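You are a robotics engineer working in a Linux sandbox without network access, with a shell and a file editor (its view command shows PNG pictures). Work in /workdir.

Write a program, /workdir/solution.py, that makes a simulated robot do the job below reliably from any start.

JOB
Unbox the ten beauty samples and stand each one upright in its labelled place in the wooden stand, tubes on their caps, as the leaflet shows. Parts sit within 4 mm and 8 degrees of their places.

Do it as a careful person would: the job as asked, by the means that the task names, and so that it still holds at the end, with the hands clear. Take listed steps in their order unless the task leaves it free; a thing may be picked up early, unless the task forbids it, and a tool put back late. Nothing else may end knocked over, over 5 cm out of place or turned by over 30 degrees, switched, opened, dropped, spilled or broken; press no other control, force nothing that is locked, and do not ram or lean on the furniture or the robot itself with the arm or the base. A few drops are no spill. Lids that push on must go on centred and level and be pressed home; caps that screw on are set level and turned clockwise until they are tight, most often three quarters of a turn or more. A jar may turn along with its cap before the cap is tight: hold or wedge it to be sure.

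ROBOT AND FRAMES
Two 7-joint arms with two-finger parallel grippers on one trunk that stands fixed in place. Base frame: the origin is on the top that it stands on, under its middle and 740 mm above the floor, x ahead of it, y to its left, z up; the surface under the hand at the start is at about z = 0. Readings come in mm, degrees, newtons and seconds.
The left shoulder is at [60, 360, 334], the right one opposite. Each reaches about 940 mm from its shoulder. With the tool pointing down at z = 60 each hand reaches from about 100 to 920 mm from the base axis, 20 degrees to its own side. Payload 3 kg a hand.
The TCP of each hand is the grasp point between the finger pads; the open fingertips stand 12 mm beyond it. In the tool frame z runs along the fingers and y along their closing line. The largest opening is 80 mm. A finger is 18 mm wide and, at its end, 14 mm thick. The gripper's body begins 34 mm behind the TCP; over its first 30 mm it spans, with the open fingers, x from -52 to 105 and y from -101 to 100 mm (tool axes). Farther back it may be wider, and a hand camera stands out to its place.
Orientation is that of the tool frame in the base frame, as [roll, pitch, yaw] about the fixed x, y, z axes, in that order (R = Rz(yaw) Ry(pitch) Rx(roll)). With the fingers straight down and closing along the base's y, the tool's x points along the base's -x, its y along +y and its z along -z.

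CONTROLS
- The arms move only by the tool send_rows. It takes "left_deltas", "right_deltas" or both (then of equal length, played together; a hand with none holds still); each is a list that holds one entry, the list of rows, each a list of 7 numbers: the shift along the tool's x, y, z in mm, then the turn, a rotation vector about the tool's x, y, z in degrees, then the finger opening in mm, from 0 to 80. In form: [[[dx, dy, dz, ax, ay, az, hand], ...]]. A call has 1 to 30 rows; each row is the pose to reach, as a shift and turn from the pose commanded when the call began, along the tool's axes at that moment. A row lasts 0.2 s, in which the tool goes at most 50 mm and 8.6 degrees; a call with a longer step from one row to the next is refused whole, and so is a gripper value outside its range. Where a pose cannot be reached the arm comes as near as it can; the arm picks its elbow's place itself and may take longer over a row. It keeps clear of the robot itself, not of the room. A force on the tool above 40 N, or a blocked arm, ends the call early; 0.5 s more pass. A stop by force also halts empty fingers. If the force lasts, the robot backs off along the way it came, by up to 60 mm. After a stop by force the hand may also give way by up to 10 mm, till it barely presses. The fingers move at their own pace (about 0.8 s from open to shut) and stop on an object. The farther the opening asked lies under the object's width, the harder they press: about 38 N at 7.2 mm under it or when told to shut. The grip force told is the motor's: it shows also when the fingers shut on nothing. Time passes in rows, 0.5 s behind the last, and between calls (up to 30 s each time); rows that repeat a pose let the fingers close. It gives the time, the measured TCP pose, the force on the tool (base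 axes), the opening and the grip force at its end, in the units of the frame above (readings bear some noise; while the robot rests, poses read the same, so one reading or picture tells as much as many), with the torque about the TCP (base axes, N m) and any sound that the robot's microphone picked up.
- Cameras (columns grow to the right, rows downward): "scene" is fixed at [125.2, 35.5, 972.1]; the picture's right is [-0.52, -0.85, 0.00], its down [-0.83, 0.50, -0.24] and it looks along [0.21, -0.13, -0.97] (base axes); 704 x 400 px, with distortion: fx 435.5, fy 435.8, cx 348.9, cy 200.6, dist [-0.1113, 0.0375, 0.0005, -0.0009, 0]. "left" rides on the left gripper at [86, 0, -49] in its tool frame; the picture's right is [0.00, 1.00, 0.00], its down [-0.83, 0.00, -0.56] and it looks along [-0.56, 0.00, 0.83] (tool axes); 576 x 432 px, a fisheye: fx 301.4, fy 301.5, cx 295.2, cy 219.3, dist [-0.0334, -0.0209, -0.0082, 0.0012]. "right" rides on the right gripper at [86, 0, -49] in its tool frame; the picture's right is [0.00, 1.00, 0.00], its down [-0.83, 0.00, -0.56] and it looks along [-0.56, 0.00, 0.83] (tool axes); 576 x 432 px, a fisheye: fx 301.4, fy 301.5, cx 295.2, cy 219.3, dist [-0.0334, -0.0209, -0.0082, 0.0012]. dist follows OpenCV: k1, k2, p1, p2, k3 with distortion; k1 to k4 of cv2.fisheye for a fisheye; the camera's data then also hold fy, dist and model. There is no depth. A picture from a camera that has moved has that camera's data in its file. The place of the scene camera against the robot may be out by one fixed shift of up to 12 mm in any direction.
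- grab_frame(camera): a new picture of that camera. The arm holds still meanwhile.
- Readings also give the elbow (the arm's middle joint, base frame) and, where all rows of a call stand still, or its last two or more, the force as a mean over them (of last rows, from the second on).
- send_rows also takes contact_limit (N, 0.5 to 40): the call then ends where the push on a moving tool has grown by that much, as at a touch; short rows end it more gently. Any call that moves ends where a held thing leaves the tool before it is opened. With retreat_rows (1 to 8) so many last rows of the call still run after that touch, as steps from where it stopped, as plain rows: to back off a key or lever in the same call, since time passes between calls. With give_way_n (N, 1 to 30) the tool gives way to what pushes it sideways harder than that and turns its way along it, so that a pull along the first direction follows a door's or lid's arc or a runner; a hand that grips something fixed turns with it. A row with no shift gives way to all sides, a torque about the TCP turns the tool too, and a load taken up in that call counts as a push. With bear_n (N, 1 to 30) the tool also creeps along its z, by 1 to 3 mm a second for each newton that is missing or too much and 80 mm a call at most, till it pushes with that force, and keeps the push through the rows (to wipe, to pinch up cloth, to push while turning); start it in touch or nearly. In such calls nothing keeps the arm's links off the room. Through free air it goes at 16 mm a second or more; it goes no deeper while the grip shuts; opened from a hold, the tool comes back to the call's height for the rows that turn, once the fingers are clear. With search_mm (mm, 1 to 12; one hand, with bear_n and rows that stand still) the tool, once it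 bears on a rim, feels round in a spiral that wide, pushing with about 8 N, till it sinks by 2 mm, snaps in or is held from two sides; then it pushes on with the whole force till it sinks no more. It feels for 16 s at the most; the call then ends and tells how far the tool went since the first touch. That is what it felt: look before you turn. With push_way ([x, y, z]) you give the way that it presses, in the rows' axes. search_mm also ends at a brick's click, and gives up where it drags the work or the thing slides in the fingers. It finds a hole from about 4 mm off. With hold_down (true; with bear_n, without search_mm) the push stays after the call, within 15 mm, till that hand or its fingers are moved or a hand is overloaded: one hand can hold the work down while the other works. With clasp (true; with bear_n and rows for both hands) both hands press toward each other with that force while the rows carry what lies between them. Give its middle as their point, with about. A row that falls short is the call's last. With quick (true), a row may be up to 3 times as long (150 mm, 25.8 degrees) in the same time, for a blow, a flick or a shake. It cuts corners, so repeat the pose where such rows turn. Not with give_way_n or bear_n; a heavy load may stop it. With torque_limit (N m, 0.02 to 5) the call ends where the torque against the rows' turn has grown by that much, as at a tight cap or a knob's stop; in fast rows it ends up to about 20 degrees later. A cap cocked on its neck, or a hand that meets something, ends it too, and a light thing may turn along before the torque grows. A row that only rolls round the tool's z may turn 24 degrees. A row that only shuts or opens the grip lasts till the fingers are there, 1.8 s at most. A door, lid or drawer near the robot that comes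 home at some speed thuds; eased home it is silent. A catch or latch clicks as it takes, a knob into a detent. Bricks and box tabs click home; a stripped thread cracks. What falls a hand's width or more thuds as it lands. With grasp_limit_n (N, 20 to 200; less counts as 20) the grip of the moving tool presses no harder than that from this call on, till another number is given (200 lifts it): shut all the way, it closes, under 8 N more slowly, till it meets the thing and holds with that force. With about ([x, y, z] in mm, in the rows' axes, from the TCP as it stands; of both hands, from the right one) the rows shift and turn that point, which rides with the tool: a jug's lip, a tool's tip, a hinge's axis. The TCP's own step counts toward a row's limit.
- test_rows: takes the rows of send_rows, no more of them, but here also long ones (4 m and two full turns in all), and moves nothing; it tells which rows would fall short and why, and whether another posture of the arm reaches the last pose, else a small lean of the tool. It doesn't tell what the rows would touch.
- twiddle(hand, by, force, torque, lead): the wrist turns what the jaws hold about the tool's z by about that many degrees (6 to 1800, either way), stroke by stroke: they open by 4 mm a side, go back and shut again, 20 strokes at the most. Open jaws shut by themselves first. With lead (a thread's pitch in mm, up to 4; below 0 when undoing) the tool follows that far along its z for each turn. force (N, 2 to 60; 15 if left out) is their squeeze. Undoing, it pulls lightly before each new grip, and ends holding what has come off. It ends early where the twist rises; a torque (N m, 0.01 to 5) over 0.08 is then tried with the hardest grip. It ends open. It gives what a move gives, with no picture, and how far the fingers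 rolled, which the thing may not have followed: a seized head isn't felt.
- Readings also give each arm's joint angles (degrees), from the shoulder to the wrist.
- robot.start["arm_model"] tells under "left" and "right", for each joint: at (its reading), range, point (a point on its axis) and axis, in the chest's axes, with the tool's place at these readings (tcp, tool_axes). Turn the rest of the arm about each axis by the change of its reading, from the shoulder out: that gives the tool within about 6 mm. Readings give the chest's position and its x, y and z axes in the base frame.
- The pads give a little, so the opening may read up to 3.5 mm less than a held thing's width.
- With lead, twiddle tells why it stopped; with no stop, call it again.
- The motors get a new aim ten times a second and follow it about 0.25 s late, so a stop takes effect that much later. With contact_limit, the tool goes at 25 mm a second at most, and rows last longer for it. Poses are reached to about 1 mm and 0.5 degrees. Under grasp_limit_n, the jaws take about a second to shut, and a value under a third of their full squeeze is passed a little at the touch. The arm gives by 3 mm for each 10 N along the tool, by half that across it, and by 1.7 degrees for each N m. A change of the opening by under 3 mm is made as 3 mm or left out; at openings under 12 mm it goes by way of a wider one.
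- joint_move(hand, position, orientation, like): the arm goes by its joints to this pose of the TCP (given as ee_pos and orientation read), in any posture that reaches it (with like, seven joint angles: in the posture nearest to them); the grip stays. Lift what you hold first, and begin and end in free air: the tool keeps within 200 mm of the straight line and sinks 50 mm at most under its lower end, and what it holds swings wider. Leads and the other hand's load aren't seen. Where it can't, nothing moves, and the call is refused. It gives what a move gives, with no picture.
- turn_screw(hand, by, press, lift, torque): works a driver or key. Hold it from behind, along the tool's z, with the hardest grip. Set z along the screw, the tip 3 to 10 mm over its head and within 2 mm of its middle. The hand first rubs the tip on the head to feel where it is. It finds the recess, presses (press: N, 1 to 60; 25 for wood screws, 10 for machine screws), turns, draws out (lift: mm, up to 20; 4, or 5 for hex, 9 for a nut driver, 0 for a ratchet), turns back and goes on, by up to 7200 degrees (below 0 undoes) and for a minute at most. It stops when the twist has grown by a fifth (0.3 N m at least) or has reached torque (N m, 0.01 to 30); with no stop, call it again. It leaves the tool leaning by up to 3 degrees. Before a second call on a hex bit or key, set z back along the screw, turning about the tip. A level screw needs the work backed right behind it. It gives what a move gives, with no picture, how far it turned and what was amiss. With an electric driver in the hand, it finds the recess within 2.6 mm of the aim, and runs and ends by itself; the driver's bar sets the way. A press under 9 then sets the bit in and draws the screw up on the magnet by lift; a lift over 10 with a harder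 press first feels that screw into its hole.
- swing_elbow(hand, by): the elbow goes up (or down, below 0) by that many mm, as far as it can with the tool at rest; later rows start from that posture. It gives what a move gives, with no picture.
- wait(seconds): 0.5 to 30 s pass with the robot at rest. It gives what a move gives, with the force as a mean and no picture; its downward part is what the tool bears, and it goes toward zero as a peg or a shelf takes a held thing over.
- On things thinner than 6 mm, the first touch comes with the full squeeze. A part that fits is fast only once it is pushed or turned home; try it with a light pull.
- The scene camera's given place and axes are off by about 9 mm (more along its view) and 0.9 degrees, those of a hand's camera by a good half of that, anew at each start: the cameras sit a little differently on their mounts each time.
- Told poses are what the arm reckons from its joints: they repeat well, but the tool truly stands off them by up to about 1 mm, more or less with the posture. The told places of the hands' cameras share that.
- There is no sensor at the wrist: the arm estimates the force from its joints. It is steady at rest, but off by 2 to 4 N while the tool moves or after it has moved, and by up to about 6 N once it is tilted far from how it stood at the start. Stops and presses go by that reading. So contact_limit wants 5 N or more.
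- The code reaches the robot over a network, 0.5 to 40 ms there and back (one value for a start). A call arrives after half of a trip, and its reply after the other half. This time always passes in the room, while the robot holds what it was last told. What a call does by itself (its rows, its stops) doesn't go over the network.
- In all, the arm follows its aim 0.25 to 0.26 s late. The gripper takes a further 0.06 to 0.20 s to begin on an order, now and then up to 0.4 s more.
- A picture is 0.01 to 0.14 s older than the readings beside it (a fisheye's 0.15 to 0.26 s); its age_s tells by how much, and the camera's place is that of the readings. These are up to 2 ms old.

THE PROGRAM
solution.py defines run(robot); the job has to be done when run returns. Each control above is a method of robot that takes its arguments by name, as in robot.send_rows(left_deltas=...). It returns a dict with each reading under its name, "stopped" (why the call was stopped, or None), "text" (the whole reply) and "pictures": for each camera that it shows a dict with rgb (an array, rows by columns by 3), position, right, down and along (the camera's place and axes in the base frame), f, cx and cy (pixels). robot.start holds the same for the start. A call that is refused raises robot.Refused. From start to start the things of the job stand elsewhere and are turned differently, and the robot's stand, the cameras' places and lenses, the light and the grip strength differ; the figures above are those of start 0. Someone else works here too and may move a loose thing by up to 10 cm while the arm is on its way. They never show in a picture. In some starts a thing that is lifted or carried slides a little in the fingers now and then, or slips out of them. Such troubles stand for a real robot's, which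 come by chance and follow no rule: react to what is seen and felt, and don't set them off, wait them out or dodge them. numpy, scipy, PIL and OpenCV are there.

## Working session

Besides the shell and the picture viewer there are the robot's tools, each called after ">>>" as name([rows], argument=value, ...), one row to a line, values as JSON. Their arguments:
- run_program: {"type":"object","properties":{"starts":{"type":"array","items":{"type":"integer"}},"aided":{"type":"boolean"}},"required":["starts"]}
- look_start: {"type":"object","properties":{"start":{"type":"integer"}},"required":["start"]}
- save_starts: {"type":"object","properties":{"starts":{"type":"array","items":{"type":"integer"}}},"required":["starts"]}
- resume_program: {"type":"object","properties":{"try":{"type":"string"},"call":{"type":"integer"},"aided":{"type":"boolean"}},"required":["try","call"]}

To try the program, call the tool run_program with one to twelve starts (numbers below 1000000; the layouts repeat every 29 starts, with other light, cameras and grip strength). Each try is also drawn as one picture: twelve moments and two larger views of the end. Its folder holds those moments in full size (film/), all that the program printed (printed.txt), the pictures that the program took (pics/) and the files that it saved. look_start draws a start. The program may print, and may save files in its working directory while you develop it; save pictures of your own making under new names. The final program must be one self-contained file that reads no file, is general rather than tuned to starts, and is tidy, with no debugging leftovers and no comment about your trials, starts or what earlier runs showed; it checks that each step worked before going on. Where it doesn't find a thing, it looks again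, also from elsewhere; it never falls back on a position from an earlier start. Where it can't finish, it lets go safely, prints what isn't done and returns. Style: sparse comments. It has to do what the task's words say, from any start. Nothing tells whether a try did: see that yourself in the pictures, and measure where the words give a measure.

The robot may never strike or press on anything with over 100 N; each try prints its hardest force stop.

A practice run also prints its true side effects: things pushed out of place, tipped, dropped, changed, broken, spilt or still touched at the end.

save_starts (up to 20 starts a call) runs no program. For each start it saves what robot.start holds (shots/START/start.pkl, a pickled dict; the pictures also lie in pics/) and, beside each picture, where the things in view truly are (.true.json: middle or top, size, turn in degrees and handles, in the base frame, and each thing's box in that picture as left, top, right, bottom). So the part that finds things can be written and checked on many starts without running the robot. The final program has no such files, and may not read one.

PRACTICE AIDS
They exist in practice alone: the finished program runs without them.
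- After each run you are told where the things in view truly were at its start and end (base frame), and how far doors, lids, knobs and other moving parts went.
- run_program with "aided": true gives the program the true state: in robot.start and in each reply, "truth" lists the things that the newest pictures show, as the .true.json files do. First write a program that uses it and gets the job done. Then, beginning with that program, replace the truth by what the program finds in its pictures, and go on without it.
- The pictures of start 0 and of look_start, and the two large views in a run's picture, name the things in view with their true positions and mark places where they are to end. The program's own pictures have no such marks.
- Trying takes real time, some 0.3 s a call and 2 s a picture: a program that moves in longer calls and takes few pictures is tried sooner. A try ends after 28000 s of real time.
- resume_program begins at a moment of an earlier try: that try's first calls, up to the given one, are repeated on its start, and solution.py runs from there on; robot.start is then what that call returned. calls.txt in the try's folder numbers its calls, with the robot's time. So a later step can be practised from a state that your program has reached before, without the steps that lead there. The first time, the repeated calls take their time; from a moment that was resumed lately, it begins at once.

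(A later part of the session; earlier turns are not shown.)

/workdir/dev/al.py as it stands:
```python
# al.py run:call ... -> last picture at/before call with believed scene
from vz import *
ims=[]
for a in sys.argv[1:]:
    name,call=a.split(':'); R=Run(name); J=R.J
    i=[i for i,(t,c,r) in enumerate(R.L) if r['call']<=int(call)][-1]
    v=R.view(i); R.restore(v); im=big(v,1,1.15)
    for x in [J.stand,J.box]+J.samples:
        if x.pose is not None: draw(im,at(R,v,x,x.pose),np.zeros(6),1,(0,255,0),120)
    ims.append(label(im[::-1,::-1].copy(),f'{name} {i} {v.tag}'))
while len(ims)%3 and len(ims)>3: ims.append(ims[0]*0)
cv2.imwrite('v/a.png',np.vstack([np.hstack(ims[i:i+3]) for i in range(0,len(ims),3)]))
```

```bash
cd /workdir; cat src/e_plan.py
```

```text
# ---------------------------------------------------------------- planning

# way: the turn of the hand about the sample's axis; pitch: its lean about the fingers' closing line.
Grasp = namedtuple('Grasp', 'way pitch height back aside', defaults=(0, 0))
Reach = namedtuple('Reach', 'arm grasp top other_posture')
Put = namedtuple('Put', 'reach at drop')
Drag = namedtuple('Drag', 'reach tool shift')
Meeting = namedtuple('Meeting', 'giver_posture taker_posture grasp')
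SAFE_HEIGHT = TOPMOST + 30
TAKE_PLAY, RELEASE_PLAY = 4.5, 2.0
STANDOFF, LEAD_IN = 70, 40
REGRASP_COST = 22
BETWEEN_ARMS = (380, 0, 0)
MEETINGS = grid((340, 420, 500), (-70, 0, 70), range(0, 81, 20), range(-50, 51, 25), (-35, 0, 35))
PRESSES = grid((0.5, 0.25, 0.75), (0, -5, 5), range(0, 360, 15), (0, -8, 8, -16, 16, -30, 30))
WANTED_GAPS = (22, 22, 42, TOPMOST + 10)


def hold_of(grasp):
    """The tool's pose in the sample's frame."""
    return pose(grasp.height * UP, rot(Z, grasp.way) @ rot(Y, grasp.pitch) @ DOWN) @ pose((grasp.aside, 0, -grasp.back))


def grasp_of(hold):
    way = np.degrees(np.arctan2(-hold[X, Y], hold[Y, Y]))
    lean = rot(Z, -way) @ hold[:3, :3] @ DOWN
    aside, _, ahead = (hold[:3, 3] * (1, 1, 0)) @ hold[:3, :3]
    return Grasp(way, np.degrees(np.arctan2(lean[X, Z], lean[Z, Z])), hold[Z, 3], -ahead, aside)


def turned(grasp, turn):
    return grasp._replace(way=(grasp.way + turn) % 360)


def sector(arm, grasp):
    return arm, round(grasp.way / 45) % 8, abs(grasp.pitch) > 50


def backed(tool, distance):
    return tool @ pose(-distance * UP)


def withdrawn(tool, distance):
    """The pose moved upward within the plane between the fingers."""
    return pose(distance * unit(UP - tool[:3, Y] * tool[Z, Y])) @ tool


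def width_at_pads(sample, hold):
    points = carry(inverse(hold), sample.skin)
    between = (abs(points[:, X]) < 10) & (points[:, Z] > -9) & (points[:, Z] < FINGERTIP + 1)
    return np.ptp(points[between, Y]) if between.any() else 0.0


def by_edges(sample, hold):
    """Whether it is a sachet held across its width, which gives in the grip."""
    return sample.thin and abs(hold[Y, Y]) > 0.7


def meeting_play(sample, given):
    """A sachet that is held by its edges bows, so the other hand has to open wider."""
    return TAKE_PLAY + 9 * by_edges(sample, given)


def fits_fingers(sample, hold, opening):
    width = width_at_pads(sample, hold)
    return opening > 0.4 and width > 0 and -4.5 < width - opening - PAD_GIVE < 4.5 + 10 * by_edges(sample, hold)


@cache
def opening_for(sample, grasp, play, upright=0):
    """The opening that lets the fingers slide on and off; upright: 1 or -1 if they do so along the sample's axis."""
    along = sample.skin[:, Z] - grasp.height
    passed = (abs(along) < 15) | (along * upright > 0) | (along * np.cos(np.radians(grasp.pitch)) > 0.64 * abs(along))
    width = 2 * abs(sample.skin[passed] @ hold_of(grasp)[:3, Y]).max()
    return float(np.clip(width + 2 * play, 14, 80))


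@cache
def palm_clears(sample, grasp):
    palm = carry(hold_of(grasp), grid((-21, 0, 21), (-20, 0, 20), [-34]))
    return min(clearance(palm, 0, placed(pose(), sample.hulls)),
               clearance(sample.corners, 0, placed(hold_of(grasp), PALM[:3]))) > 3


def crowding(gap):
    return np.inf if gap < 1 else max(0.0, 8 - gap) ** 2 / 3 + 10 / gap ** 2


def by_cost(options, *stages):
    """Yields (cost, option), cheapest first; the stages' costs are worked out only as needed."""
    heap = [(cost, 0, index, option) for index, (cost, option) in enumerate(options)]
    heapq.heapify(heap)
    while heap:
        cost, stage, index, option = heapq.heappop(heap)
        if stage == len(stages):
            yield cost, option
        elif (extra := stages[stage](*option)) < np.inf:
            heapq.heappush(heap, (cost + extra, stage + 1, index, option))


class Planner:
    """Knows what stands where, and finds grasps and ways that touch nothing."""

    def __init__(self, robot):
        self.robot = robot
        self.arms = [Arm(robot, name) for name in ('right', 'left')]
        self.samples = make_samples()
        self.stand = Thing('stand', STAND, marks=[rim(sample.hole) for sample in self.samples])
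        self.box, self.leaflet, self.wall = Thing('box', BOX, 180), Thing('leaflet', LEAFLET), Thing('wall', WALL)
        self.unexplored, self.free_spots = [], []
        self.room = ROOM + placed(pose(robot.start['pictures']['scene']['position']), [block(*[(-50, 50)] * 3)])
        self.room += [(pose(arm.shoulder * (1, 1, 0) - (10, 0, 0)), ARM_BASE) for arm in self.arms]
        self.random = np.random.default_rng(0)
        self.parked = {arm: self.parking(arm) for arm in self.arms}

    def other(self, arm):
        return self.arms[arm is self.arms[0]]

    def holding(self, sample):
        return next((arm for arm in self.arms if arm.held is sample), None)

    def supports(self):
        return self.room + self.unexplored + self.stand.solids() + self.box.solids()

    def neighbours(self, but=None):
        skipped = [but] + [arm.held for arm in self.arms]
        return solids_of(thing for thing in [self.leaflet, self.wall] + self.samples if thing not in skipped)

    def obstacles(self, but=None):
        return self.supports() + self.neighbours(but)

    def parking(self, arm):
        """Postures in which the arm keeps out of the other's way."""
        low, high = (-20, 0, 135, 0, 65, -45), (-46, 0, 120, 0, 68, -45)
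        postures = np.array([(-55, *low), (-30, *low), (-55, *high), (-30, *high), (0, *high), (0, *low)], float)
        gaps = [min(clearance(*arm.balls(joints, 80), self.room),
                    clearance(arm.links(joints)[8:], LINK_RADII[8:], self.room)) for joints in postures]
        return [joints for joints, gap in zip(postures, gaps) if gap > max(gaps) - 10]

    def gap_between(self, arm, joints, other_joints, load=None, hands=True):
        other = self.other(arm)
        links, other_links = arm.links(joints), other.links(other_joints)
        gap = (gaps_to_links(links, other_links) - LINK_RADII).min()
        if gap > 300:
            return gap
        points, radii = arm.balls(joints, arm.asked, load)
        other_hand = hand_solids(other.tool_at(other_joints), other.asked)
        gap = min(gap, gaps_to_links(points[::3], other_links).min(), clearance(links, LINK_RADII, other_hand, 80))
        if hands and other.held:
            other_hand += placed(other.tool_at(other_joints) @ inverse(other.hold), other.held.hulls)
        return min(gap, clearance(points[::2], radii[::2], other_hand, 80)) if hands else gap

    def gap_of_links(self, arm, joints, obstacles, load=None):
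        links = arm.links(joints)
        return min(clearance(links[8:], LINK_RADII[8:], obstacles),
                   (gaps_to_links(links[-4:], links[:11]) - LINK_RADII[-4:]).min(),
                   gaps_to_links(arm.balls(joints, 80, load)[0][::3], links[:12]).min())

    def gaps_all_round(self, arm, joints, obstacles):
        """The room left round the hand, round the links, toward the other arm and above the table."""
        points, radii = arm.balls(joints, arm.asked, arm.load())
        return np.array([clearance(points[::2], radii[::2], obstacles),
                         self.gap_of_links(arm, joints, obstacles, arm.load()),
                         self.gap_between(arm, joints, self.other(arm).joints, arm.load()),
                         points[:, Z].min()])

    def route(self, arm, goal, direct=True):
        """Postures that lead to the goal by straight, free lines in joint space."""
        start, obstacles = arm.joints, self.obstacles()
        at_start, at_goal = (self.gaps_all_round(arm, end, obstacles) for end in (start, goal))
        needed = np.min([WANTED_GAPS, at_start - 3, at_goal - 3], 0)
        if at_goal.min() < 2:
            raise Setback(f'no room for the {arm.name} arm')

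        def free(first, second):
            count = int(abs(second - first)[:6].max() / 4 + abs(second - first)[6] / 12) + 3
            return all((self.gaps_all_round(arm, joints, obstacles) >= needed).all()
                       for joints in self.random.permutation(np.linspace(first, second, count)[1:]))

        if direct and free(start, goal):
            return [goal]
        trees = [[start]], [[goal]]
        for count in range(600):
            grown, facing = trees[count % 2], trees[1 - count % 2]
            via = start + self.random.uniform() * (goal - start) + self.random.normal(0, min(8 + count / 4, 45), 7)
            branch = min(grown, key=lambda path: size(path[-1] - via))
            via = branch[-1] + (via - branch[-1]) * min(1, self.random.uniform(30, 120) / size(via - branch[-1]))
            if arm.margin(via).min() > 8 and abs(via[4]) < 130 and free(branch[-1], via):
                grown.append(branch + [via])
                link = min(facing, key=lambda path: size(path[-1] - via))
                if free(via, link[-1]):
                    path = (branch + [via] + link[::-1])[::-1 if count % 2 else 1]
                    for index in range(len(path) - 2, 0, -1):
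                        if len(path) > 3 and free(path[index - 1], path[index + 1]):
                            del path[index]
                    return path[1:]
        raise Setback(f'no free way for the {arm.name} arm')

    def column(self, arm, tool, lowest, obstacles):
        """(cost, top posture, other arm's posture) for the way straight up from a pose, till all is cleared."""
        for extra, rise in ((0, max(SAFE_HEIGHT - lowest, STANDOFF + 10)), (4, STANDOFF + 25)):
            if found := arm.follow([raised(tool, share * rise) for share in (0, 0.33, 0.66, 1)]):
                break
        else:
            return np.inf, None, None
        strain, postures = found
        best = -np.inf, None
        for aside in self.parked[self.other(arm)]:
            gap = min(self.gap_between(arm, joints, aside) for joints in postures[::3])
            if gap > best[0] + 8:
                best = gap, aside
            if gap >= 60:
                break
        gap = min(best[0], *(self.gap_of_links(arm, joints, obstacles) for joints in postures[::3]))
        return extra + strain + crowding(gap / 3.5) + max(0, 50 - best[0]) / 5, postures[-1], best[1]

    def reaches(self, sample, at, play):
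        """Cost functions for holding the sample at a pose: room for the hand, and the arm's posture."""
        supports, neighbours = self.supports(), self.neighbours(sample)
        lowest = carry(at, sample.corners)[:, Z].min()

        @cache
        def room(grasp, drop=0):
            tool, gaps = raised(at @ hold_of(grasp), drop), []
            for each in [tool] + [withdrawn(tool, LEAD_IN)] * int(abs(tool[Z, Y]) > 0.1):
                balls = hand_balls(each, opening_for(sample, grasp, play, round(at[Z, Z])))
                gaps += [clearance(*balls, neighbours, 8), 3 * (clearance(*balls, supports, 4) - 0.7)]
            return crowding(min(gaps))

        @cache
        def posture(arm, grasp):
            tool = at @ hold_of(grasp)
            cost, top, aside = self.column(arm, tool, lowest, supports + neighbours)
            blind = hidden(carry(raised(tool, 35), [CAMERA_PLACE])[0], raised(at, 30)[None, :3, 3], neighbours).any()
            return cost + 4 * blind + 10 * sample.failures[sector(arm, grasp)], top, aside

        return room, posture

    def turns(self, sample):
        """(cost, turn): a sample may stand turned where its shape allows, though label to the front is best."""
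        return [(12.0 * (turn != 0), turn) for turn in range(0, 360, max(sample.symmetry, 30))]

    def placings(self, sample, options):
        """Of options (cost, arm, grasp), yields (cost, put) for those that can stand the sample in its place."""
        seat = self.stand.pose @ sample.seat
        room, posture = self.reaches(sample, seat, RELEASE_PLAY)
        options = [(cost + drop / 4, (arm, grasp, drop)) for cost, arm, grasp in options
                   for drop in ((0,) if sample.thin else (0, 4, 8, 11))]
        seen = set()
        for cost, (arm, grasp, drop) in by_cost(options, lambda arm, grasp, drop: room(grasp, drop),
                                                lambda arm, grasp, drop: posture(arm, grasp)[0]):
            if (arm, grasp) not in seen:
                seen.add((arm, grasp))
                yield cost, Put(Reach(arm, grasp, *posture(arm, grasp)[1:]), seat, drop)

    def top_grasps(self, sample, arms):
        pitches = (0, -10, 10) if sample.thin else range(-72, 73, 12)
        return [(min(abs(pitch) / 8, 6) + (height - sample.heights[0]) / 4, arm, Grasp(way, pitch, height))
                for arm in arms for way in sample.ways for height in sample.heights for pitch in pitches
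                if (abs(pitch) < 40 or way % 30 == 0) and palm_clears(sample, Grasp(way, pitch, height))]

    def takings(self, sample, options):
        """Of options (cost, arm, grasp), yields (cost, reach) for those that can take the sample where it is."""
        room, posture = self.reaches(sample, sample.pose, TAKE_PLAY)
        options = [(cost, (arm, grasp)) for cost, arm, grasp in options]
        seen = set()
        for cost, (arm, grasp) in by_cost(options, lambda _, grasp: room(grasp), lambda *option: posture(*option)[0]):
            if (arm, grasp[:3]) not in seen:
                seen.add((arm, grasp[:3]))
                yield cost, Reach(arm, grasp, *posture(arm, grasp)[1:])

    def plan_direct(self, sample):
        """The reach for a standing sample with which the same hand can put it in its place."""
        best, choice = np.inf, None
        for count, (cost, put) in enumerate(self.placings(sample, self.top_grasps(sample, self.arms))):
            if cost + 1 > best or (count > 40 and choice):
                break
            options = [(extra, put.reach.arm, turned(put.reach.grasp, -turn)) for extra, turn in self.turns(sample)]
            extra, take = next(self.takings(sample, options), (np.inf, None))
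            if cost + extra < best:
                best, choice = cost + extra, take
        return choice

    def lying_grasps(self, sample):
        """Grasps from above for a sample that is not upright; the best leave its top end to the other hand."""
        heights = [(abs(height - sample.foot_hold) / 4, height) for height in (11, 15, 26, 34)
                   if height < np.clip(0.4 * sample.length, 12, sample.hulls[0].corners[:, Z].max())]
        heights += [(REGRASP_COST + abs(height - sample.length / 2) / 5, height)
                    for height in np.arange(sample.length - 12, heights[-1][1] + 4, -8)]
        options = []
        for way, pitch in itertools.product(range(0, 360, 10 if sample.symmetry == 10 else 90), range(-180, 180, 10)):
            lean = 180 - tilt_of(sample.pose @ hold_of(Grasp(way, pitch, 0)))
            cost = lean / 10 + min(abs(abs(pitch) - 90), 180 - abs(pitch)) / 8 + 6 * (pitch > 0)
            grasps = [(cost + extra + 40 / (FINGERTIP - back), Grasp(way, pitch, height, back))
                      for extra, height in heights for back in (0, 3, 5, 6, 7, 8, 9, 10, 11) if lean < 45]
            options += [(cost, arm, grasp) for cost, grasp in grasps if palm_clears(sample, grasp) for arm in self.arms]
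        return options

    def meeting(self, sample, giver, given, taken):
        """(cost, meeting) for passing the sample from one hand to the other in the air."""
        taker, obstacles = self.other(giver), self.obstacles(sample)
        holds = {giver: hold_of(given), taker: hold_of(taken)}
        options = []
        for x, y, slope, bearing, roll in MEETINGS:
            turn = rot(Z, taker.side * 90 + bearing) @ rot(Y, 90 - slope) @ rot(Z, roll - given.way)
            at = pose((x, y, 300), turn)
            cost = sum(((180 - tilt_of(at @ hold)) / 70) ** 2 for hold in holds.values())
            options.append((cost + abs(x - 420) / 160 + abs(y) / 140 + abs(bearing) / 100 + abs(roll) / 100, (at, {})))

        def posture_of(arm):
            def stage(at, postures):
                tool = at @ holds[arm]
                found = arm.follow([tool, backed(tool, STANDOFF)])
                postures[arm] = found and found[1]
                return found[0] if found else np.inf
            return stage

        def room(_, postures):
            gaps = [self.gap_between(giver, postures[giver][0], postures[taker][0], hands=False)]
            for arm in (giver, taker):
                for joints in postures[arm]:
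                    gaps += [clearance(*arm.balls(joints, 80), obstacles), self.gap_of_links(arm, joints, obstacles)]
            return crowding(min(gaps) / 5)

        for cost, (_, postures) in by_cost(options, posture_of(giver), posture_of(taker), room):
            return cost, Meeting(postures[giver][0], postures[taker][1], taken)
        return np.inf, None

    def plan_handover(self, sample, givings):
        """(reach, meeting): the best of the givings (cost, reach) after which the other hand can finish."""
        options = []
        for arm in self.arms:
            takes = [(cost, take) for cost, take in givings if take.arm is not arm][:10]
            puts = itertools.islice(self.placings(sample, self.top_grasps(sample, [arm])), 40 * bool(takes))
            for (put_cost, put), (take_cost, take), (extra, turn) in itertools.product(puts, takes, self.turns(sample)):
                options.append((put_cost + take_cost + extra, (take, turned(put.reach.grasp, -turn))))

        def hands(take, taken):
            given = hold_of(take.grasp)
            giving = hand_solids(given, opening_for(sample, take.grasp, TAKE_PLAY))
            taking = hand_balls(hold_of(taken), opening_for(sample, taken, meeting_play(sample, given)))
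            return crowding(clearance(*taking, giving, 12) / 1.5)

        best, choice = np.inf, (None, None)
        for count, (cost, (take, taken)) in enumerate(by_cost(options, hands)):
            if cost + 5 > best or count > (3 if best < np.inf else 15):
                break
            extra, meeting = self.meeting(sample, take.arm, take.grasp, taken)
            if cost + extra < best:
                best, choice = cost + extra, (take, meeting)
        return choice

    def plan_take(self, sample):
        """A reach that leads on to the sample's place, or else any that frees the sample."""
        tilt = tilt_of(sample.pose)
        if tilt < 60 and (reach := self.plan_direct(sample)):
            return reach
        options = self.top_grasps(sample, self.arms) if tilt < 40 else self.lying_grasps(sample)
        takings = list(itertools.islice(self.takings(sample, options), 24))
        reaches = [reach for _, reach in takings]
        direct = (reach for reach in reaches if self.plan_put(sample, reach.arm, reach.grasp))
        return self.plan_handover(sample, takings)[0] or next(itertools.chain(direct, reaches), None)

    def shifts(self, sample, obstacles):
        """(cost, shift) for the ways in which a lying sample can slide; best are those that leave room to grip it."""
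        skin, middle = carry(sample.pose, sample.skin), sample.middle(sample.pose)
        beside = [(at, hull) for at, hull in obstacles if carry(at, hull.corners)[:, Z].max() > skin[:, Z].min() + 6]
        heading = np.degrees(np.arctan2(sample.pose[Y, Z], sample.pose[X, Z]))
        opening = min(np.ptp(skin @ rot(Z, heading)[:, Y]) + 12, 80)
        hands = [hand_balls(pose(middle + 8 * UP, rot(Z, heading + turn) @ DOWN), opening) for turn in (0, 180)]
        for bearing, distance in grid(range(0, 360, 15), (35, 60, 100, 150, 200)):
            shift = levelled(self.stand.pose)[:3, :3] @ rot(Z, bearing) @ (distance, 0, 0)
            gaps = [clearance(skin + share * shift, 0, beside, 25) for share in np.linspace(0, 1, 9)]
            if min(gaps) > min(gaps[0], 2) - 3:
                room = max(clearance(points + shift, radii, obstacles, 8) for points, radii in hands)
                far = distance / 15 + size(middle + shift - BETWEEN_ARMS) / 60
                yield min(crowding(room), 20) + (25 - gaps[-1]) / 2 + far, shift

    def plan_drag(self, sample):
        """A way to press on a sample that the fingers cannot get round, and to draw it into the open."""
        skin, obstacles = carry(sample.pose, sample.skin), self.obstacles(sample)
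        across = unit(np.cross(sample.pose[:3, Z], UP))

        def room(tool):
            return crowding(clearance(*hand_balls(tool, 0), obstacles, 10) - 1.5) / 3

        presses = []
        for along, aside, turn, lean in PRESSES:
            spot = carry(sample.pose, [along * sample.length * UP])[0]
            spot[Z] = skin[size((skin - spot)[:, :2]) < 14, Z].max()
            tool = backed(pose(spot + aside * across, rot(Z, turn) @ rot(Y, lean) @ DOWN), FINGERTIP)
            presses.append((room(tool) + abs(lean) / 6 + abs(aside) + 12 * abs(along - 0.5), tool))
        options = [(cost + extra, (tool, shift, [])) for cost, shift in self.shifts(sample, obstacles)
                   for extra, tool in presses if extra < np.inf]

        def room_after(share):
            return lambda tool, shift, _: room(pose(share * shift) @ tool) / 2

        def posture(tool, shift, found):
            grasp = grasp_of(inverse(sample.pose) @ tool)
            for arm in self.arms:
                cost, *postures = self.column(arm, tool, skin[:, Z].min(), obstacles)
                cost += self.column(arm, pose(shift) @ tool, skin[:, Z].min(), obstacles)[0]
                cost += 10 * sample.failures[sector(arm, grasp)]
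                found.append((cost, Drag(Reach(arm, grasp, *postures), tool, shift)))
            found.sort(key=lambda pair: pair[0])
            return found[0][0] / 2

        for _, (*_, found) in by_cost(options, *map(room_after, (1, 0.5, 0.25, 0.75)), posture):
            return found[0][1]
        raise Setback(f'no way to get at the {sample.name}')

    def plan_put(self, sample, arm, grasp):
        options = [(cost, arm, turned(grasp, turn)) for cost, turn in self.turns(sample)]
        for _, put in self.placings(sample, options):
            return put._replace(at=put.at @ spun(Z, put.reach.grasp.way - grasp.way))

    def plan_meeting(self, arm):
        return self.plan_handover(arm.held, [(0, Reach(arm, grasp_of(arm.hold), None, None))])[1]

    def plan_rest(self, arm):
        """A way to set the held sample down, on the foam if there is room, or else on the table."""
        sample, grasp, neighbours = arm.held, grasp_of(arm.hold), self.neighbours()
        around = neighbours + self.stand.solids() + self.box.solids() + self.room[1:]
        areas = (carry(self.box.pose, FOAM_SPOTS), neighbours), (self.free_spots, around)
        spots = [(clearance(spot[None] + 20 * UP, 0, solids, 120), spot) for area, solids in areas for spot in area]
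        spots = [(size(spot - BETWEEN_ARMS) / 100 - gap / 30, spot) for gap, spot in spots if gap > 65]
        rests = [(tilt_of(rest) / 30 + drop / 2, raised(rest @ spun(Z, turn), drop))
                 for rest in sample.rests[int(sample.thin):] for _, turn in self.turns(sample) for drop in (0, 7, 14)]
        hanging = pose(turn=DOWN) @ inverse(arm.hold)
        rests.append((25, raised(hanging, max(FINGERTIP + 3, -carry(hanging, sample.corners)[:, Z].min()))))
        options, restless = [], 3 * sample.failures['rest']
        for cost, rest in rests:
            lean, rest = 180 - tilt_of(rest @ arm.hold), pose(sample.middle(rest) * (-1, -1, 0)) @ rest
            cost += lean / 10
            options += [(cost + extra + self.random.uniform(0, restless), (pose(spot, rot(Z, angle)) @ rest, []))
                        for extra, spot in spots for angle in range(0, 360, 45) if lean < 95]

        def reach(at, found):
            if self.reaches(sample, at, TAKE_PLAY)[0](grasp) == np.inf:
                return np.inf
            cost, *postures = self.column(arm, at @ arm.hold, 0, self.obstacles())
            found.append(Reach(arm, grasp, *postures))
            return cost / 10 + max(0, cost - 20)

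        for _, (at, found) in by_cost(options, reach):
            return Put(found[0], at, 0)
        raise Setback(f'no place to set the {sample.name} down')

    def lookouts(self, points, distance, bearings, dip, arms, other_stays=False):
        """Yields the best few (arm, its posture, the other's) for seeing the points from one of the (cost, bearing)."""
        obstacles, target = self.obstacles(), np.mean(points, 0)
        options = []
        for arm, (cost, bearing), steeper, farther in itertools.product(arms, bearings, (0, -15, 15), (0, 60, 120)):
            turn = rot(Z, bearing) @ rot(Y, dip + steeper - CAMERA_DIP) @ DOWN
            sight = rot(Z, bearing) @ rot(Y, dip + steeper) @ (distance + farther, 0, 0)
            cost += abs(steeper) / 10 + farther / 15 + 5 * bool(arm.held)
            options.append((cost, (arm, pose(target - sight - turn @ CAMERA_PLACE, turn), [])))

        def blocked(arm, tool, _):
            blockers = self.neighbours() + self.other(arm).solids() * other_stays
            return 10 * hidden(carry(tool, [CAMERA_PLACE])[0], points, blockers).mean()

        def posture(arm, tool, found):
            best = arm.follow([tool])
            if not best:
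                return np.inf
            joints, other = best[1][0], self.other(arm)
            gap = min(clearance(*arm.balls(joints, 80, arm.load()), obstacles),
                      self.gap_of_links(arm, joints, obstacles))
            asides = [other.joints] + self.parked[other] * (not other_stays)
            asides = [aside for aside in asides if self.gap_between(arm, joints, aside) > 50]
            found += [joints] + asides[:1]
            return best[0] if gap > 30 and asides else np.inf

        for _, (arm, _, postures) in itertools.islice(by_cost(options, blocked, posture), 5):
            yield arm, *postures

    def side_lookouts(self, holder):
        """Lookouts of the other hand across the plane in which the held sample can slide and swing."""
        sample = holder.held
        closing = np.degrees(np.arctan2(holder.tool[Y, Y], holder.tool[X, Y]))
        bearings = [(abs(abs(swerve) - 30) / 10, closing + side + swerve)
                    for side in (0, 180) for swerve in range(-60, 61, 15)]
        return self.lookouts(carry(sample.pose, sample.skin[::20]), 260, bearings, 35, [self.other(holder)], True)
```

```bash
cd /workdir; cat dev/tr.sh; sh dev/tr.sh 038_start326 200 420 | grep -v 'search<' | cut -c1-190 | head -150
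```

```text
# usage: tr.sh run from to [grep] [width]
awk -v a=$2 -v b=$3 '($1+0>=a && $1+0<=b) {on=1} ($1+0>b) {on=0} on' runs/$1/trace.txt | grep -E "${4:-.}" | grep -v "snap<" | sed -e 's/swing<travel<//; s/the commanded pose.*measured//; s/  */ /g; s/\[ /[/g; s/ \]/]/g; s/\(\.[0-9][0-9]\)[0-9]*/\1/g; s/set_fingers/sf/; s/measure_/m_/g; s/identify/id/; s/\(n[0-9]*\) \[[^]]*\]/\1/; s/q\[[^]]*\]//; s/ sachet//; s/stopped in row//; s/trying<//; s/ F\[[^]]*\]//' | awk '/m_hold.* v2/ {n++; if (n%19!=0) next} {print}' | uniq | cut -c1-${5:-150}
200 t328.2 send r close_on<take<_bring2 p[263.4 36.9 39.4]  op32.9 
201 t329.3 send r grip<close_on<take<_bring2 p[263.4 36.9 39.4]  op21.1 
202 t331.4 send r rise<_rise2<take<_bring2 p[262.5 36.5 181.2]  op21.1 
 fit m_hold<take<_bring2 hand cream v1 e0.82 c0.46 s0.03 n146 at[293.8 36.7 173.8] err[0.8 -0.3 0.8] tilt99/99
 == plan_put hand cream -> None 0.0s
 == plan_meeting right -> [0 0 68 0 0] 1.6s
205 t335.3 join r _travel<arrange<hand_over<_bring2 p[292.1 34.8 202.4]  op0.0 stopped (right hand): the held thing left the tool; one {'heard': 'thud
!!! 205 _travel<arrange<hand_over<_bring2 stopped (right hand): the held thing left the tool; the commanded pose {'heard': 'thud'}
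!!! the hand cream left the fingers
206 t337.8 join r _travel<arrange<look<around<examine<find<_bring2 p[520.8 -351.4 280.8]  op0.0 
207 t340.3 join r _travel<arrange<look<around<examine<find<_bring2 p[312.2 -721.1 364.7]  op0.0 
208 t343.3 join l _travel<arrange<look<around<examine<find<_bring2 p[488.7 358.6 296.5]  op18.2 
209 t345.4 join l _travel<arrange<look<around<examine<find<_bring2 p[298.4 29.5 234.6]  op18.2 
212 t349.1 join l _travel<arrange<look<around<examine<find<_bring2 p[298. 62.7 234.7]  op80.0 
 fit id<examine<find hand cream v2 e0.13 c0.09 s0.12 n407 at[292.9 38.3 33.] err[-8.1 -57.7 -3.] tilt99/89
 fit id<examine<find hand cream v2 e0.52 c0.00 s0.00 n223 at[325. -96.7 51.] err[24. -192.7 15.] tilt1/89
 fit id<examine<find hand cream v2 e0.29 c0.00 s0.00 n175 at[325.3 -96.9 50.3] err[24.3 -192.9 14.3] tilt2/89
 fit id<examine<find hand cream v2 e0.41 c0.00 s0.00 n231 at[325.3 -96.5 51.2] err[24.3 -192.5 15.2] tilt2/89
 fit id<examine<find hand cream v2 e0.43 c0.00 s0.00 n217 at[325.5 -97.4 50.9] err[24.5 -193.4 14.9] tilt3/89
 fit id<examine<find hand cream v2 e0.80 c0.87 s0.32 n411 at[300.4 97.9 39.2] err[-0.6 1.9 3.2] tilt87/89
215 t361.6 join l _travel<arrange<look<around<examine<examine<find p[475.3 371.6 297.7]  op80.0 
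216 t364.5 join l _travel<arrange<look<around<examine<examine<find p[313.8 720.6 364.4]  op80.0 
217 t366.9 join r _travel<arrange<look<around<examine<examine<find p[531.5 -326.3 285.]  op0.0 
218 t369.2 join r _travel<arrange<look<around<examine<examine<find p[277.7 79.4 200.8]  op0.0 
221 t373.1 join r _travel<arrange<look<around<examine<examine<find p[277.5 112.4 200.7]  op80.0 
 fit id<examine<examine hand cream v2 e0.14 c0.15 s0.15 n459 at[293.6 36.8 32.9] err[-7.4 -59.2 -3.1] tilt99/89
 fit id<examine<examine hand cream v2 e0.50 c0.00 s0.00 n135 at[325.3 -96.3 51.1] err[24.3 -192.3 15.1] tilt1/89
 fit id<examine<examine hand cream v2 e0.38 c0.00 s0.00 n110 at[325.4 -96.6 50.9] err[24.4 -192.6 14.9] tilt3/89
 fit id<examine<examine hand cream v2 e0.40 c0.00 s0.00 n134 at[325.1 -96.8 51.] err[24.1 -192.8 15.] tilt2/89
 fit id<examine<examine hand cream v2 e0.44 c0.00 s0.00 n132 at[324.9 -96.5 50.8] err[23.9 -192.5 14.8] tilt0/89
 fit id<examine<examine hand cream v2 e0.82 c0.81 s0.18 n474 at[300.5 97.2 39.4] err[-0.5 1.2 3.4] tilt86/89
 == plan_take hand cream -> None 1.9s
 == plan_drag hand cream -> right [301.3 95.4 60.4] [-0. -35. 0.] 4.5s
224 t382.6 join r _travel<arrange<drag<_bring2 p[300.9 95.5 202.2]  op80.0 
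227 t390.4 send r go<drag<_bring2 p[301.2 95.8 72.9]  op0.0 
228 t393.0 send r drag<_bring2 p[301.8 96.2 57.6]  op0.0 
229 t394.5 send r drag<_bring2 p[300.9 86.3 57.7]  op0.0  5 (right hand): CONTACT; the commanded pose now lies on the row's line, as far along as the 
!!! 229 drag<_bring2 row 5 (right hand): CONTACT; the commanded pose now lies on 
230 t396.6 send r rise<_rise2<drag<_bring2 p[300.3 86.3 177.5]  op0.0 
231 t399.2 join r _travel<arrange<look<around<examine<find<_bring2 p[544.3 -333.8 274.7]  op0.0 
232 t401.7 join r _travel<arrange<look<around<examine<find<_bring2 p[312.5 -720.9 364.8]  op0.0 
233 t404.6 join l _travel<arrange<look<around<examine<find<_bring2 p[477.7 353.1 278.4]  op80.0 
234 t406.7 join l _travel<arrange<look<around<examine<find<_bring2 p[277.7 54.7 200.2]  op80.0 
237 t409.8 join l _travel<arrange<look<around<examine<find<_bring2 p[277.9 87.8 200.6]  op80.0 
 fit id<examine<find hand cream v2 e0.14 c0.06 s0.07 n463 at[292.5 36.6 32.8] err[-9.5 -58.4 -2.2] tilt100/91
 fit id<examine<find hand cream v2 e0.42 c0.00 s0.00 n125 at[324.1 -96.4 50.9] err[22.1 -191.4 15.9] tilt0/91
 fit id<examine<find hand cream v2 e0.37 c0.00 s0.00 n128 at[325. -96.3 51.] err[23. -191.3 16.] tilt3/91
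 fit id<examine<find hand cream v2 e0.44 c0.00 s0.00 n158 at[325.1 -96.9 50.7] err[23.1 -191.9 15.7] tilt2/91
 fit id<examine<find hand cream v2 e0.41 c0.00 s0.00 n169 at[325.2 -96.6 50.7] err[23.2 -191.6 15.7] tilt1/91
 fit id<examine<find hand cream v2 e0.88 c0.83 s0.15 n372 at[301. 96.2 30.7] err[-1. 1.2 -4.3] tilt98/91
 == plan_take hand cream -> None 2.8s
 == plan_drag hand cream -> right [301.6 94.8 57.9] [-0. -35. 0.] 4.5s
240 t418.6 join l _travel<arrange<drag<_bring2 p[462.4 370.4 278.3]  op80.0 
241 t420.8 join l _travel<arrange<drag<_bring2 p[312.1 720.5 364.3]  op80.0 
242 t423.3 join r _travel<arrange<drag<_bring2 p[545.5 -331. 286.2]  op0.0 
243 t425.7 join r _travel<arrange<drag<_bring2 p[301.3 95.2 198.8]  op0.0 
246 t432.7 send r go<drag<_bring2 p[301.8 94.7 70.]  op0.0 
247 t435.2 send r drag<_bring2 p[301.9 96.1 56.8]  op0.0  10 (right hand): CONTACT; the commanded pose now lies on the row's line, as far along as the
!!! 247 drag<_bring2 row 10 (right hand): CONTACT; the commanded pose now lies o 
248 t438.1 send r drag<_bring2 p[302.4 61.4 43.]  op0.0 
249 t440.2 send r rise<_rise2<drag<_bring2 p[301.5 60.3 177.1]  op0.0 
250 t442.8 join r _travel<arrange<look<around<examine<find<_bring2 p[534.1 -340.4 272.3]  op0.0 
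251 t445.1 join r _travel<arrange<look<around<examine<find<_bring2 p[312.1 -720.5 364.3]  op0.0 
252 t448.1 join l _travel<arrange<look<around<examine<find<_bring2 p[476.9 354.6 277.]  op80.0 
253 t450.2 join l _travel<arrange<look<around<examine<find<_bring2 p[278.1 54.6 199.1]  op80.0 
256 t453.2 join l _travel<arrange<look<around<examine<find<_bring2 p[278.1 87.6 199.2]  op80.0 
 fit id<examine<find hand cream v2 e0.15 c0.07 s0.08 n462 at[293.3 38.4 33.] err[-8.7 -59.6 1.] tilt99/99
 fit id<examine<find hand cream v2 e0.43 c0.00 s0.00 n139 at[325.8 -96.9 50.4] err[23.8 -194.9 18.4] tilt1/99
 fit id<examine<find hand cream v2 e0.40 c0.00 s0.00 n128 at[325.3 -96.7 50.9] err[23.3 -194.7 18.9] tilt2/99
 fit id<examine<find hand cream v2 e0.27 c0.00 s0.00 n128 at[325.2 -96.7 50.4] err[23.2 -194.7 18.4] tilt1/99
 fit id<examine<find hand cream v2 e0.42 c0.00 s0.00 n152 at[325.4 -97. 50.6] err[23.4 -195. 18.6] tilt2/99
 fit id<examine<find hand cream v2 e0.98 c0.86 s0.13 n344 at[302.9 98.2 31.6] err[0.9 0.2 -0.4] tilt98/99
 == plan_take hand cream -> None 3.5s
 == plan_drag hand cream -> right [302.8 93.2 55.7] [-0. -35. 0.] 2.6s
259 t461.6 join l _travel<arrange<drag<_bring2 p[463.2 370.4 277.7]  op80.0 
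260 t463.8 join l _travel<arrange<drag<_bring2 p[311.6 720.4 364.2]  op80.0 
261 t466.3 join r _travel<arrange<drag<_bring2 p[544.9 -332.1 284.2]  op0.0 
262 t468.8 join r _travel<arrange<drag<_bring2 p[302.7 93.4 196.6]  op0.0 
265 t475.7 send r go<drag<_bring2 p[303.4 92.9 67.3]  op0.0 
266 t478.1 send r drag<_bring2 p[303.4 93.7 55.5]  op0.0  9 (right hand): CONTACT; the commanded pose now lies on the row's line, as far along as the 
!!! 266 drag<_bring2 row 9 (right hand): CONTACT; the commanded pose now lies on 
267 t481.1 send r drag<_bring2 p[302.9 58.6 40.1]  op0.0 
268 t483.2 send r rise<_rise2<drag<_bring2 p[303.2 58.3 178.1]  op0.0 
269 t486.3 join r _travel<arrange<look<around<examine<find<_bring2 p[533.5 -341.6 272.5]  op0.0 
270 t488.6 join r _travel<arrange<look<around<examine<find<_bring2 p[312. -720.5 363.9]  op0.0 
271 t491.6 join l _travel<arrange<look<around<examine<find<_bring2 p[476.7 356. 275.]  op80.0 
272 t493.7 join l _travel<arrange<look<around<examine<find<_bring2 p[279.4 57.5 196.2]  op80.0 
275 t496.7 join l _travel<arrange<look<around<examine<find<_bring2 p[279.4 90.6 196.2]  op80.0 
 fit id<examine<find hand cream v2 e0.13 c0.07 s0.08 n463 at[293.6 37. 32.7] err[-8.4 -61. 0.7] tilt99/99
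 fit id<examine<find hand cream v2 e0.39 c0.00 s0.00 n120 at[324.9 -95.7 50.6] err[22.9 -193.7 18.6] tilt1/99
 fit id<examine<find hand cream v2 e0.43 c0.00 s0.00 n149 at[325.4 -96.6 50.8] err[23.4 -194.6 18.8] tilt1/99
 fit id<examine<find hand cream v2 e0.37 c0.00 s0.00 n138 at[325.5 -96.3 50.7] err[23.5 -194.3 18.7] tilt1/99
 fit id<examine<find hand cream v2 e0.43 c0.00 s0.00 n149 at[325. -96.4 50.9] err[23. -194.4 18.9] tilt0/99
 fit id<examine<find hand cream v2 e0.99 c0.88 s0.12 n347 at[302.6 97.9 32.] err[0.6 -0.1 0.] tilt98/99
 == plan_take hand cream -> None 3.2s
 == plan_drag hand cream -> right [302.6 92.9 56.1] [-0. -35. 0.] 2.9s
278 t504.2 join l _travel<arrange<drag<_bring2 p[463. 372.1 275.9]  op80.0 
279 t507.1 join l _travel<arrange<drag<_bring2 p[313.2 720.3 364.6]  op80.0 
280 t510.3 join r _travel<arrange<drag<_bring2 p[544.2 -333.5 284.1]  op0.0 
281 t513.4 join r _travel<arrange<drag<_bring2 p[302.6 92.3 196.8]  op0.0 
284 t520.3 send r go<drag<_bring2 p[303.4 92.9 68.3]  op0.0 
285 t522.8 send r drag<_bring2 p[303.6 93.2 55.]  op0.0  10 (right hand): CONTACT; the commanded pose now lies on the row's line, as far along as the 
!!! 285 drag<_bring2 row 10 (right hand): CONTACT; the commanded pose now lies o 
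286 t525.7 send r drag<_bring2 p[303.8 58.2 41.1]  op0.0 
287 t528.0 send r rise<_rise2<drag<_bring2 p[303.6 57.7 177.6]  op0.0 
288 t531.1 join r _travel<arrange<look<around<examine<find<_bring2 p[533. -340.7 271.8]  op0.0 
289 t533.5 join r _travel<arrange<look<around<examine<find<_bring2 p[311.7 -719.7 364.]  op0.0 
290 t535.9 join l _travel<arrange<look<around<examine<find<_bring2 p[477.2 354.8 275.2]  op80.0 
291 t538.0 join l _travel<arrange<look<around<examine<find<_bring2 p[279.8 56.5 196.7]  op80.0 
294 t541.1 join l _travel<arrange<look<around<examine<find<_bring2 p[279.8 89.5 196.7]  op80.0 
 fit id<examine<find hand cream v2 e0.15 c0.10 s0.09 n464 at[293.7 37.8 32.9] err[-8.3 -60.2 0.9] tilt99/99
 fit id<examine<find hand cream v2 e0.53 c0.00 s0.00 n154 at[325.2 -96.8 50.9] err[23.2 -194.8 18.9] tilt2/99
 fit id<examine<find hand cream v2 e0.45 c0.00 s0.00 n146 at[325.4 -96.2 51.2] err[23.4 -194.2 19.2] tilt1/99
 fit id<examine<find hand cream v2 e0.47 c0.00 s0.00 n155 at[325.1 -96.7 50.9] err[23.1 -194.7 18.9] tilt1/99
 fit id<examine<find hand cream v2 e0.46 c0.00 s0.00 n155 at[325.6 -96.8 50.9] err[23.6 -194.8 18.9] tilt2/99
 fit id<examine<find hand cream v2 e0.98 c0.89 s0.14 n353 at[302.6 97.7 32.2] err[0.6 -0.3 0.2] tilt98/99
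 == plan_take nail polish -> l[350 0 58 0 0] 2.8s
297 t545.8 join l _travel<arrange<take<_bring2 p[384.3 24.6 223.2]  op80.0 
300 t549.1 send l go<take<_bring2 p[383.2 25.1 133.6]  op23.8 
 fit sight<take<_bring2 nail polish v1 e0.89 c0.58 s0.32 n172 at[383.5 24.8 39.4] err[-0.5 -0.2 1.4] tilt2/0
303 t551.4 send l go<take<_bring2 p[383.4 25.7 103.5]  op23.8 
304 t553.9 send l close_on<take<_bring2 p[383.3 25. 63.6]  op23.8 
305 t554.9 send l grip<close_on<take<_bring2 p[383.3 25. 63.7]  op14.2 
306 t557.2 send l rise<_rise2<take<_bring2 p[382.9 25.7 223.2]  op14.2 
 fit m_hold<take<_bring2 nail polish v1 e0.86 c0.78 s0.19 n223 at[384.2 25.5 197.7] err[0.2 0.5 0.7] tilt1/0
 == plan_put nail polish -> l[349.7 -2.4 59.3 0.1 1.3] drop 0 0.0s
309 t559.7 join l _travel<arrange<put<_bring2 p[324.5 -148.9 224.5]  op14.2 
 fit m_stand<align<put stand v1 e0.97 c0.91 s0.01 n676 at[355.5 -220.2 22.7] err[-0.5 -0.2 -0.3] tilt0/0
 fit m_hold<align<put nail polish v1 e0.87 c0.80 s0.15 n216 at[326.9 -148.8 198.7] err[0.9 0.2 -0.3] tilt1/1
312 t562.6 send l go<put<_bring2 p[323.5 -149.3 113.5]  op14.2 
 fit m_stand<align<put stand v1 e0.95 c0.84 s0.01 n610 at[356. -220.1 23.6] err[-0. -0.1 0.6] tilt0/0
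 fit m_hold<align<put nail polish v1 e0.86 c0.81 s0.21 n227 at[325.4 -149.4 88.1] err[0.4 -0.4 0.1] tilt0/2
315 t565.6 send l go<put<_bring2 p[324.6 -148.7 91.7]  op14.2 
316 t568.7 send l lower<insert<_insert<put<_bring2 p[324.3 -149.1 67.9]  op14.2  12 (left hand): CONTACT; the commanded pose now lies on the row's lin
 == insert left -> True 1.9s
317 t569.9 send l sf<release<put<_bring2 p[324.3 -149.1 67.9]  op19.4 
318 t571.8 send l rise<_rise2<release<put<_bring2 p[323.7 -149.2 177.7]  op19.4 
 fit m_stand<put<_bring2 stand v1 e0.97 c0.84 s0.02 n664 at[355.4 -220.1 23.1] err[-0.6 -0.1 0.1] tilt0/0
 fit inspect<put<_bring2 nail polish v1 e0.91 c0.62 s0.07 n150 at[326.5 -149.6 41.6] err[0.5 -0.6 -0.4] tilt1/0
 == plan_take scent vial -> l[335 0 56 0 0] 2.3s
321 t576.0 join l _travel<arrange<take<_bring2 p[385.8 225.5 220.7]  op19.4 
324 t578.6 send l go<take<_bring2 p[385.6 224.9 131.1]  op26.2 
 fit sight<take<_bring2 scent vial v1 e0.87 c0.70 s0.02 n148 at[385.8 225. 37.6] err[-0.2 0. 1.6] tilt1/0
327 t580.8 send l go<take<_bring2 p[386.7 225.6 101.3]  op26.2 
328 t583.1 send l close_on<take<_bring2 p[385.4 225.3 61.5]  op26.2 
329 t584.1 send l grip<close_on<take<_bring2 p[385.4 225.3 61.5]  op16.0 
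330 t586.4 send l rise<_rise2<take<_bring2 p[384.9 225.3 222.2]  op16.0 
 fit m_hold<take<_bring2 scent vial v1 e0.90 c0.71 s0.03 n223 at[385.9 225. 197.1] err[0.9 0. 1.1] tilt1/0
 == plan_put scent vial -> l[334.5 -0.5 56.7 0. 0.5] drop 0 0.0s
333 t590.4 join l _travel<arrange<put<_bring2 p[325.3 -195. 221.5]  op16.0 
```

```bash
cd /workdir; sh dev/tr.sh 038_start326 420 700 "drag|!!!|plan_" 170 | grep -v 'search<' | grep -v "join\|rise" | cut -c1-150 | head -90; ls runs/038_start326; dev/py dev/al.py 038_start326:212 038_start326:221 038_start326:256 038_start326:294
```

```text
 == plan_take serum carton -> None 0.9s
 == plan_drag serum carton -> right [298. 134. 56.2] [24.7 24.8 0.] 3.8s
427 t749.8 send r go<drag<_bring2 p[297.9 134. 68.]  op0.0 
428 t752.2 send r drag<_bring2 p[297.9 134. 56.1]  op0.0  9 (right hand): CONTACT; the commanded pose now lies on the row's line, as far along as the 
!!! 428 drag<_bring2 row 9 (right hand): CONTACT; the commanded pose now lies on 
429 t753.3 send r drag<_bring2 p[301.2 136.9 56.2]  op0.0  3 (right hand): the force on the tool passed its limit at 40 N (the readings are from after
!!! 429 drag<_bring2 row 3 (right hand): the force on the tool passed its limit 
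 == plan_take serum carton -> None 0.8s
 == plan_drag serum carton -> right [298.4 134.8 56.7] [24.7 24.8 0.] 3.6s
440 t776.2 send r go<drag<_bring2 p[298.4 134.7 69.1]  op0.0 
441 t778.6 send r drag<_bring2 p[298. 135.1 55.8]  op0.0  9 (right hand): CONTACT; the commanded pose now lies on the row's line, as far along as the 
!!! 441 drag<_bring2 row 9 (right hand): CONTACT; the commanded pose now lies on 
442 t780.2 send r drag<_bring2 p[306.3 142.2 56.1]  op0.6  5 (right hand): the force on the tool passed its limit at 40 N (the readings are from after
!!! 442 drag<_bring2 row 5 (right hand): the force on the tool passed its limit 
 == plan_take hand cream -> None 0.8s
 == plan_drag hand cream -> right [302.6 97.7 56.3] [24.8 -24.7 0.] 2.2s
467 t832.2 send r go<drag<_bring2 p[302.7 97.9 68.5]  op0.0 
468 t834.6 send r drag<_bring2 p[302.5 98. 56.2]  op0.0  9 (right hand): CONTACT; the commanded pose now lies on the row's line, as far along as the t
!!! 468 drag<_bring2 row 9 (right hand): CONTACT; the commanded pose now lies on 
469 t837.5 send r drag<_bring2 p[327.5 72.4 44.5]  op0.0 
 == plan_take hand cream -> None 0.8s
 == plan_drag hand cream -> right [306.9 102.6 55.9] [24.8 -24.7 0.] 1.3s
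486 t879.0 send r go<drag<_bring2 p[307.3 102.9 68.2]  op0.0 
487 t881.4 send r drag<_bring2 p[307.1 103.1 55.6]  op0.0  9 (right hand): CONTACT; the commanded pose now lies on the row's line, as far along as the
!!! 487 drag<_bring2 row 9 (right hand): CONTACT; the commanded pose now lies on 
488 t884.3 send r drag<_bring2 p[332.2 78.2 44.7]  op0.0 
 == plan_take hand cream -> None 0.8s
 == plan_drag hand cream -> right [308.1 102.5 56.5] [24.8 -24.7 0.] 1.3s
505 t919.5 send r go<drag<_bring2 p[308.7 102.4 68.7]  op0.0 
506 t922.0 send r drag<_bring2 p[308.5 103.2 55.4]  op0.0  10 (right hand): CONTACT; the commanded pose now lies on the row's line, as far along as th
!!! 506 drag<_bring2 row 10 (right hand): CONTACT; the commanded pose now lies o 
507 t923.9 send r drag<_bring2 p[319.3 91.3 52.1]  op0.0  7 (right hand): the force on the tool passed its limit at 40 N (the readings are from after 
!!! 507 drag<_bring2 row 7 (right hand): the force on the tool passed its limit 
 == plan_take hand cream -> None 0.8s
 == plan_drag hand cream -> right [306.3 102.6 56.2] [24.8 -24.7 0.] 1.2s
525 t962.4 send r go<drag<_bring2 p[306.5 102.9 68.1]  op0.0 
526 t964.7 send r drag<_bring2 p[306.3 103.1 55.9]  op0.0  9 (right hand): CONTACT; the commanded pose now lies on the row's line, as far along as the
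!!! 526 drag<_bring2 row 9 (right hand): CONTACT; the commanded pose now lies on 
527 t967.7 send r drag<_bring2 p[331.4 77.6 45.4]  op0.0 
 == plan_take serum carton -> None 0.8s
 == plan_drag serum carton -> right [302.5 137.6 56.3] [24.7 24.8 0.] 3.7s
545 t1006.5 send r go<drag<_bring2 p[301.7 137.6 67.8]  op0.0 
546 t1008.8 send r drag<_bring2 p[302.4 137.7 56.]  op0.0  9 (right hand): CONTACT; the commanded pose now lies on the row's line, as far along as the
!!! 546 drag<_bring2 row 9 (right hand): CONTACT; the commanded pose now lies on 
547 t1011.0 send r drag<_bring2 p[317. 151.7 56.]  op0.0  9 (right hand): the force on the tool passed its limit at 40 N (the readings are from after 
!!! 547 drag<_bring2 row 9 (right hand): the force on the tool passed its limit 
 == plan_take serum carton -> l[0. -70. 63. 10. 0.] 3.5s
!!! the box seems to have been moved
 == plan_take serum carton -> l[0. -70. 63. 11. 0.] 2.7s
 == plan_put serum carton -> None 0.0s
 == plan_meeting left -> None 0.7s
 == plan_rest left -> l[-0.3 -69.1 67.1 10.9 4.2] drop 0 0.4s
 == plan_take serum carton -> r[0 -90 26 5 0] 4.1s
 == plan_put serum carton -> None 0.0s
 == plan_meeting right -> [0 0 62 0 0] 1.3s
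 == plan_put serum carton -> l[0. 0. 62. -0. 0.] drop 0 0.0s
 == plan_take hand cream -> r[0 -90 11 5 0] 2.6s
calls.pkl
calls.txt
film
film.png
log.pkl
pics
printed.txt
solution.py
trace.txt
```

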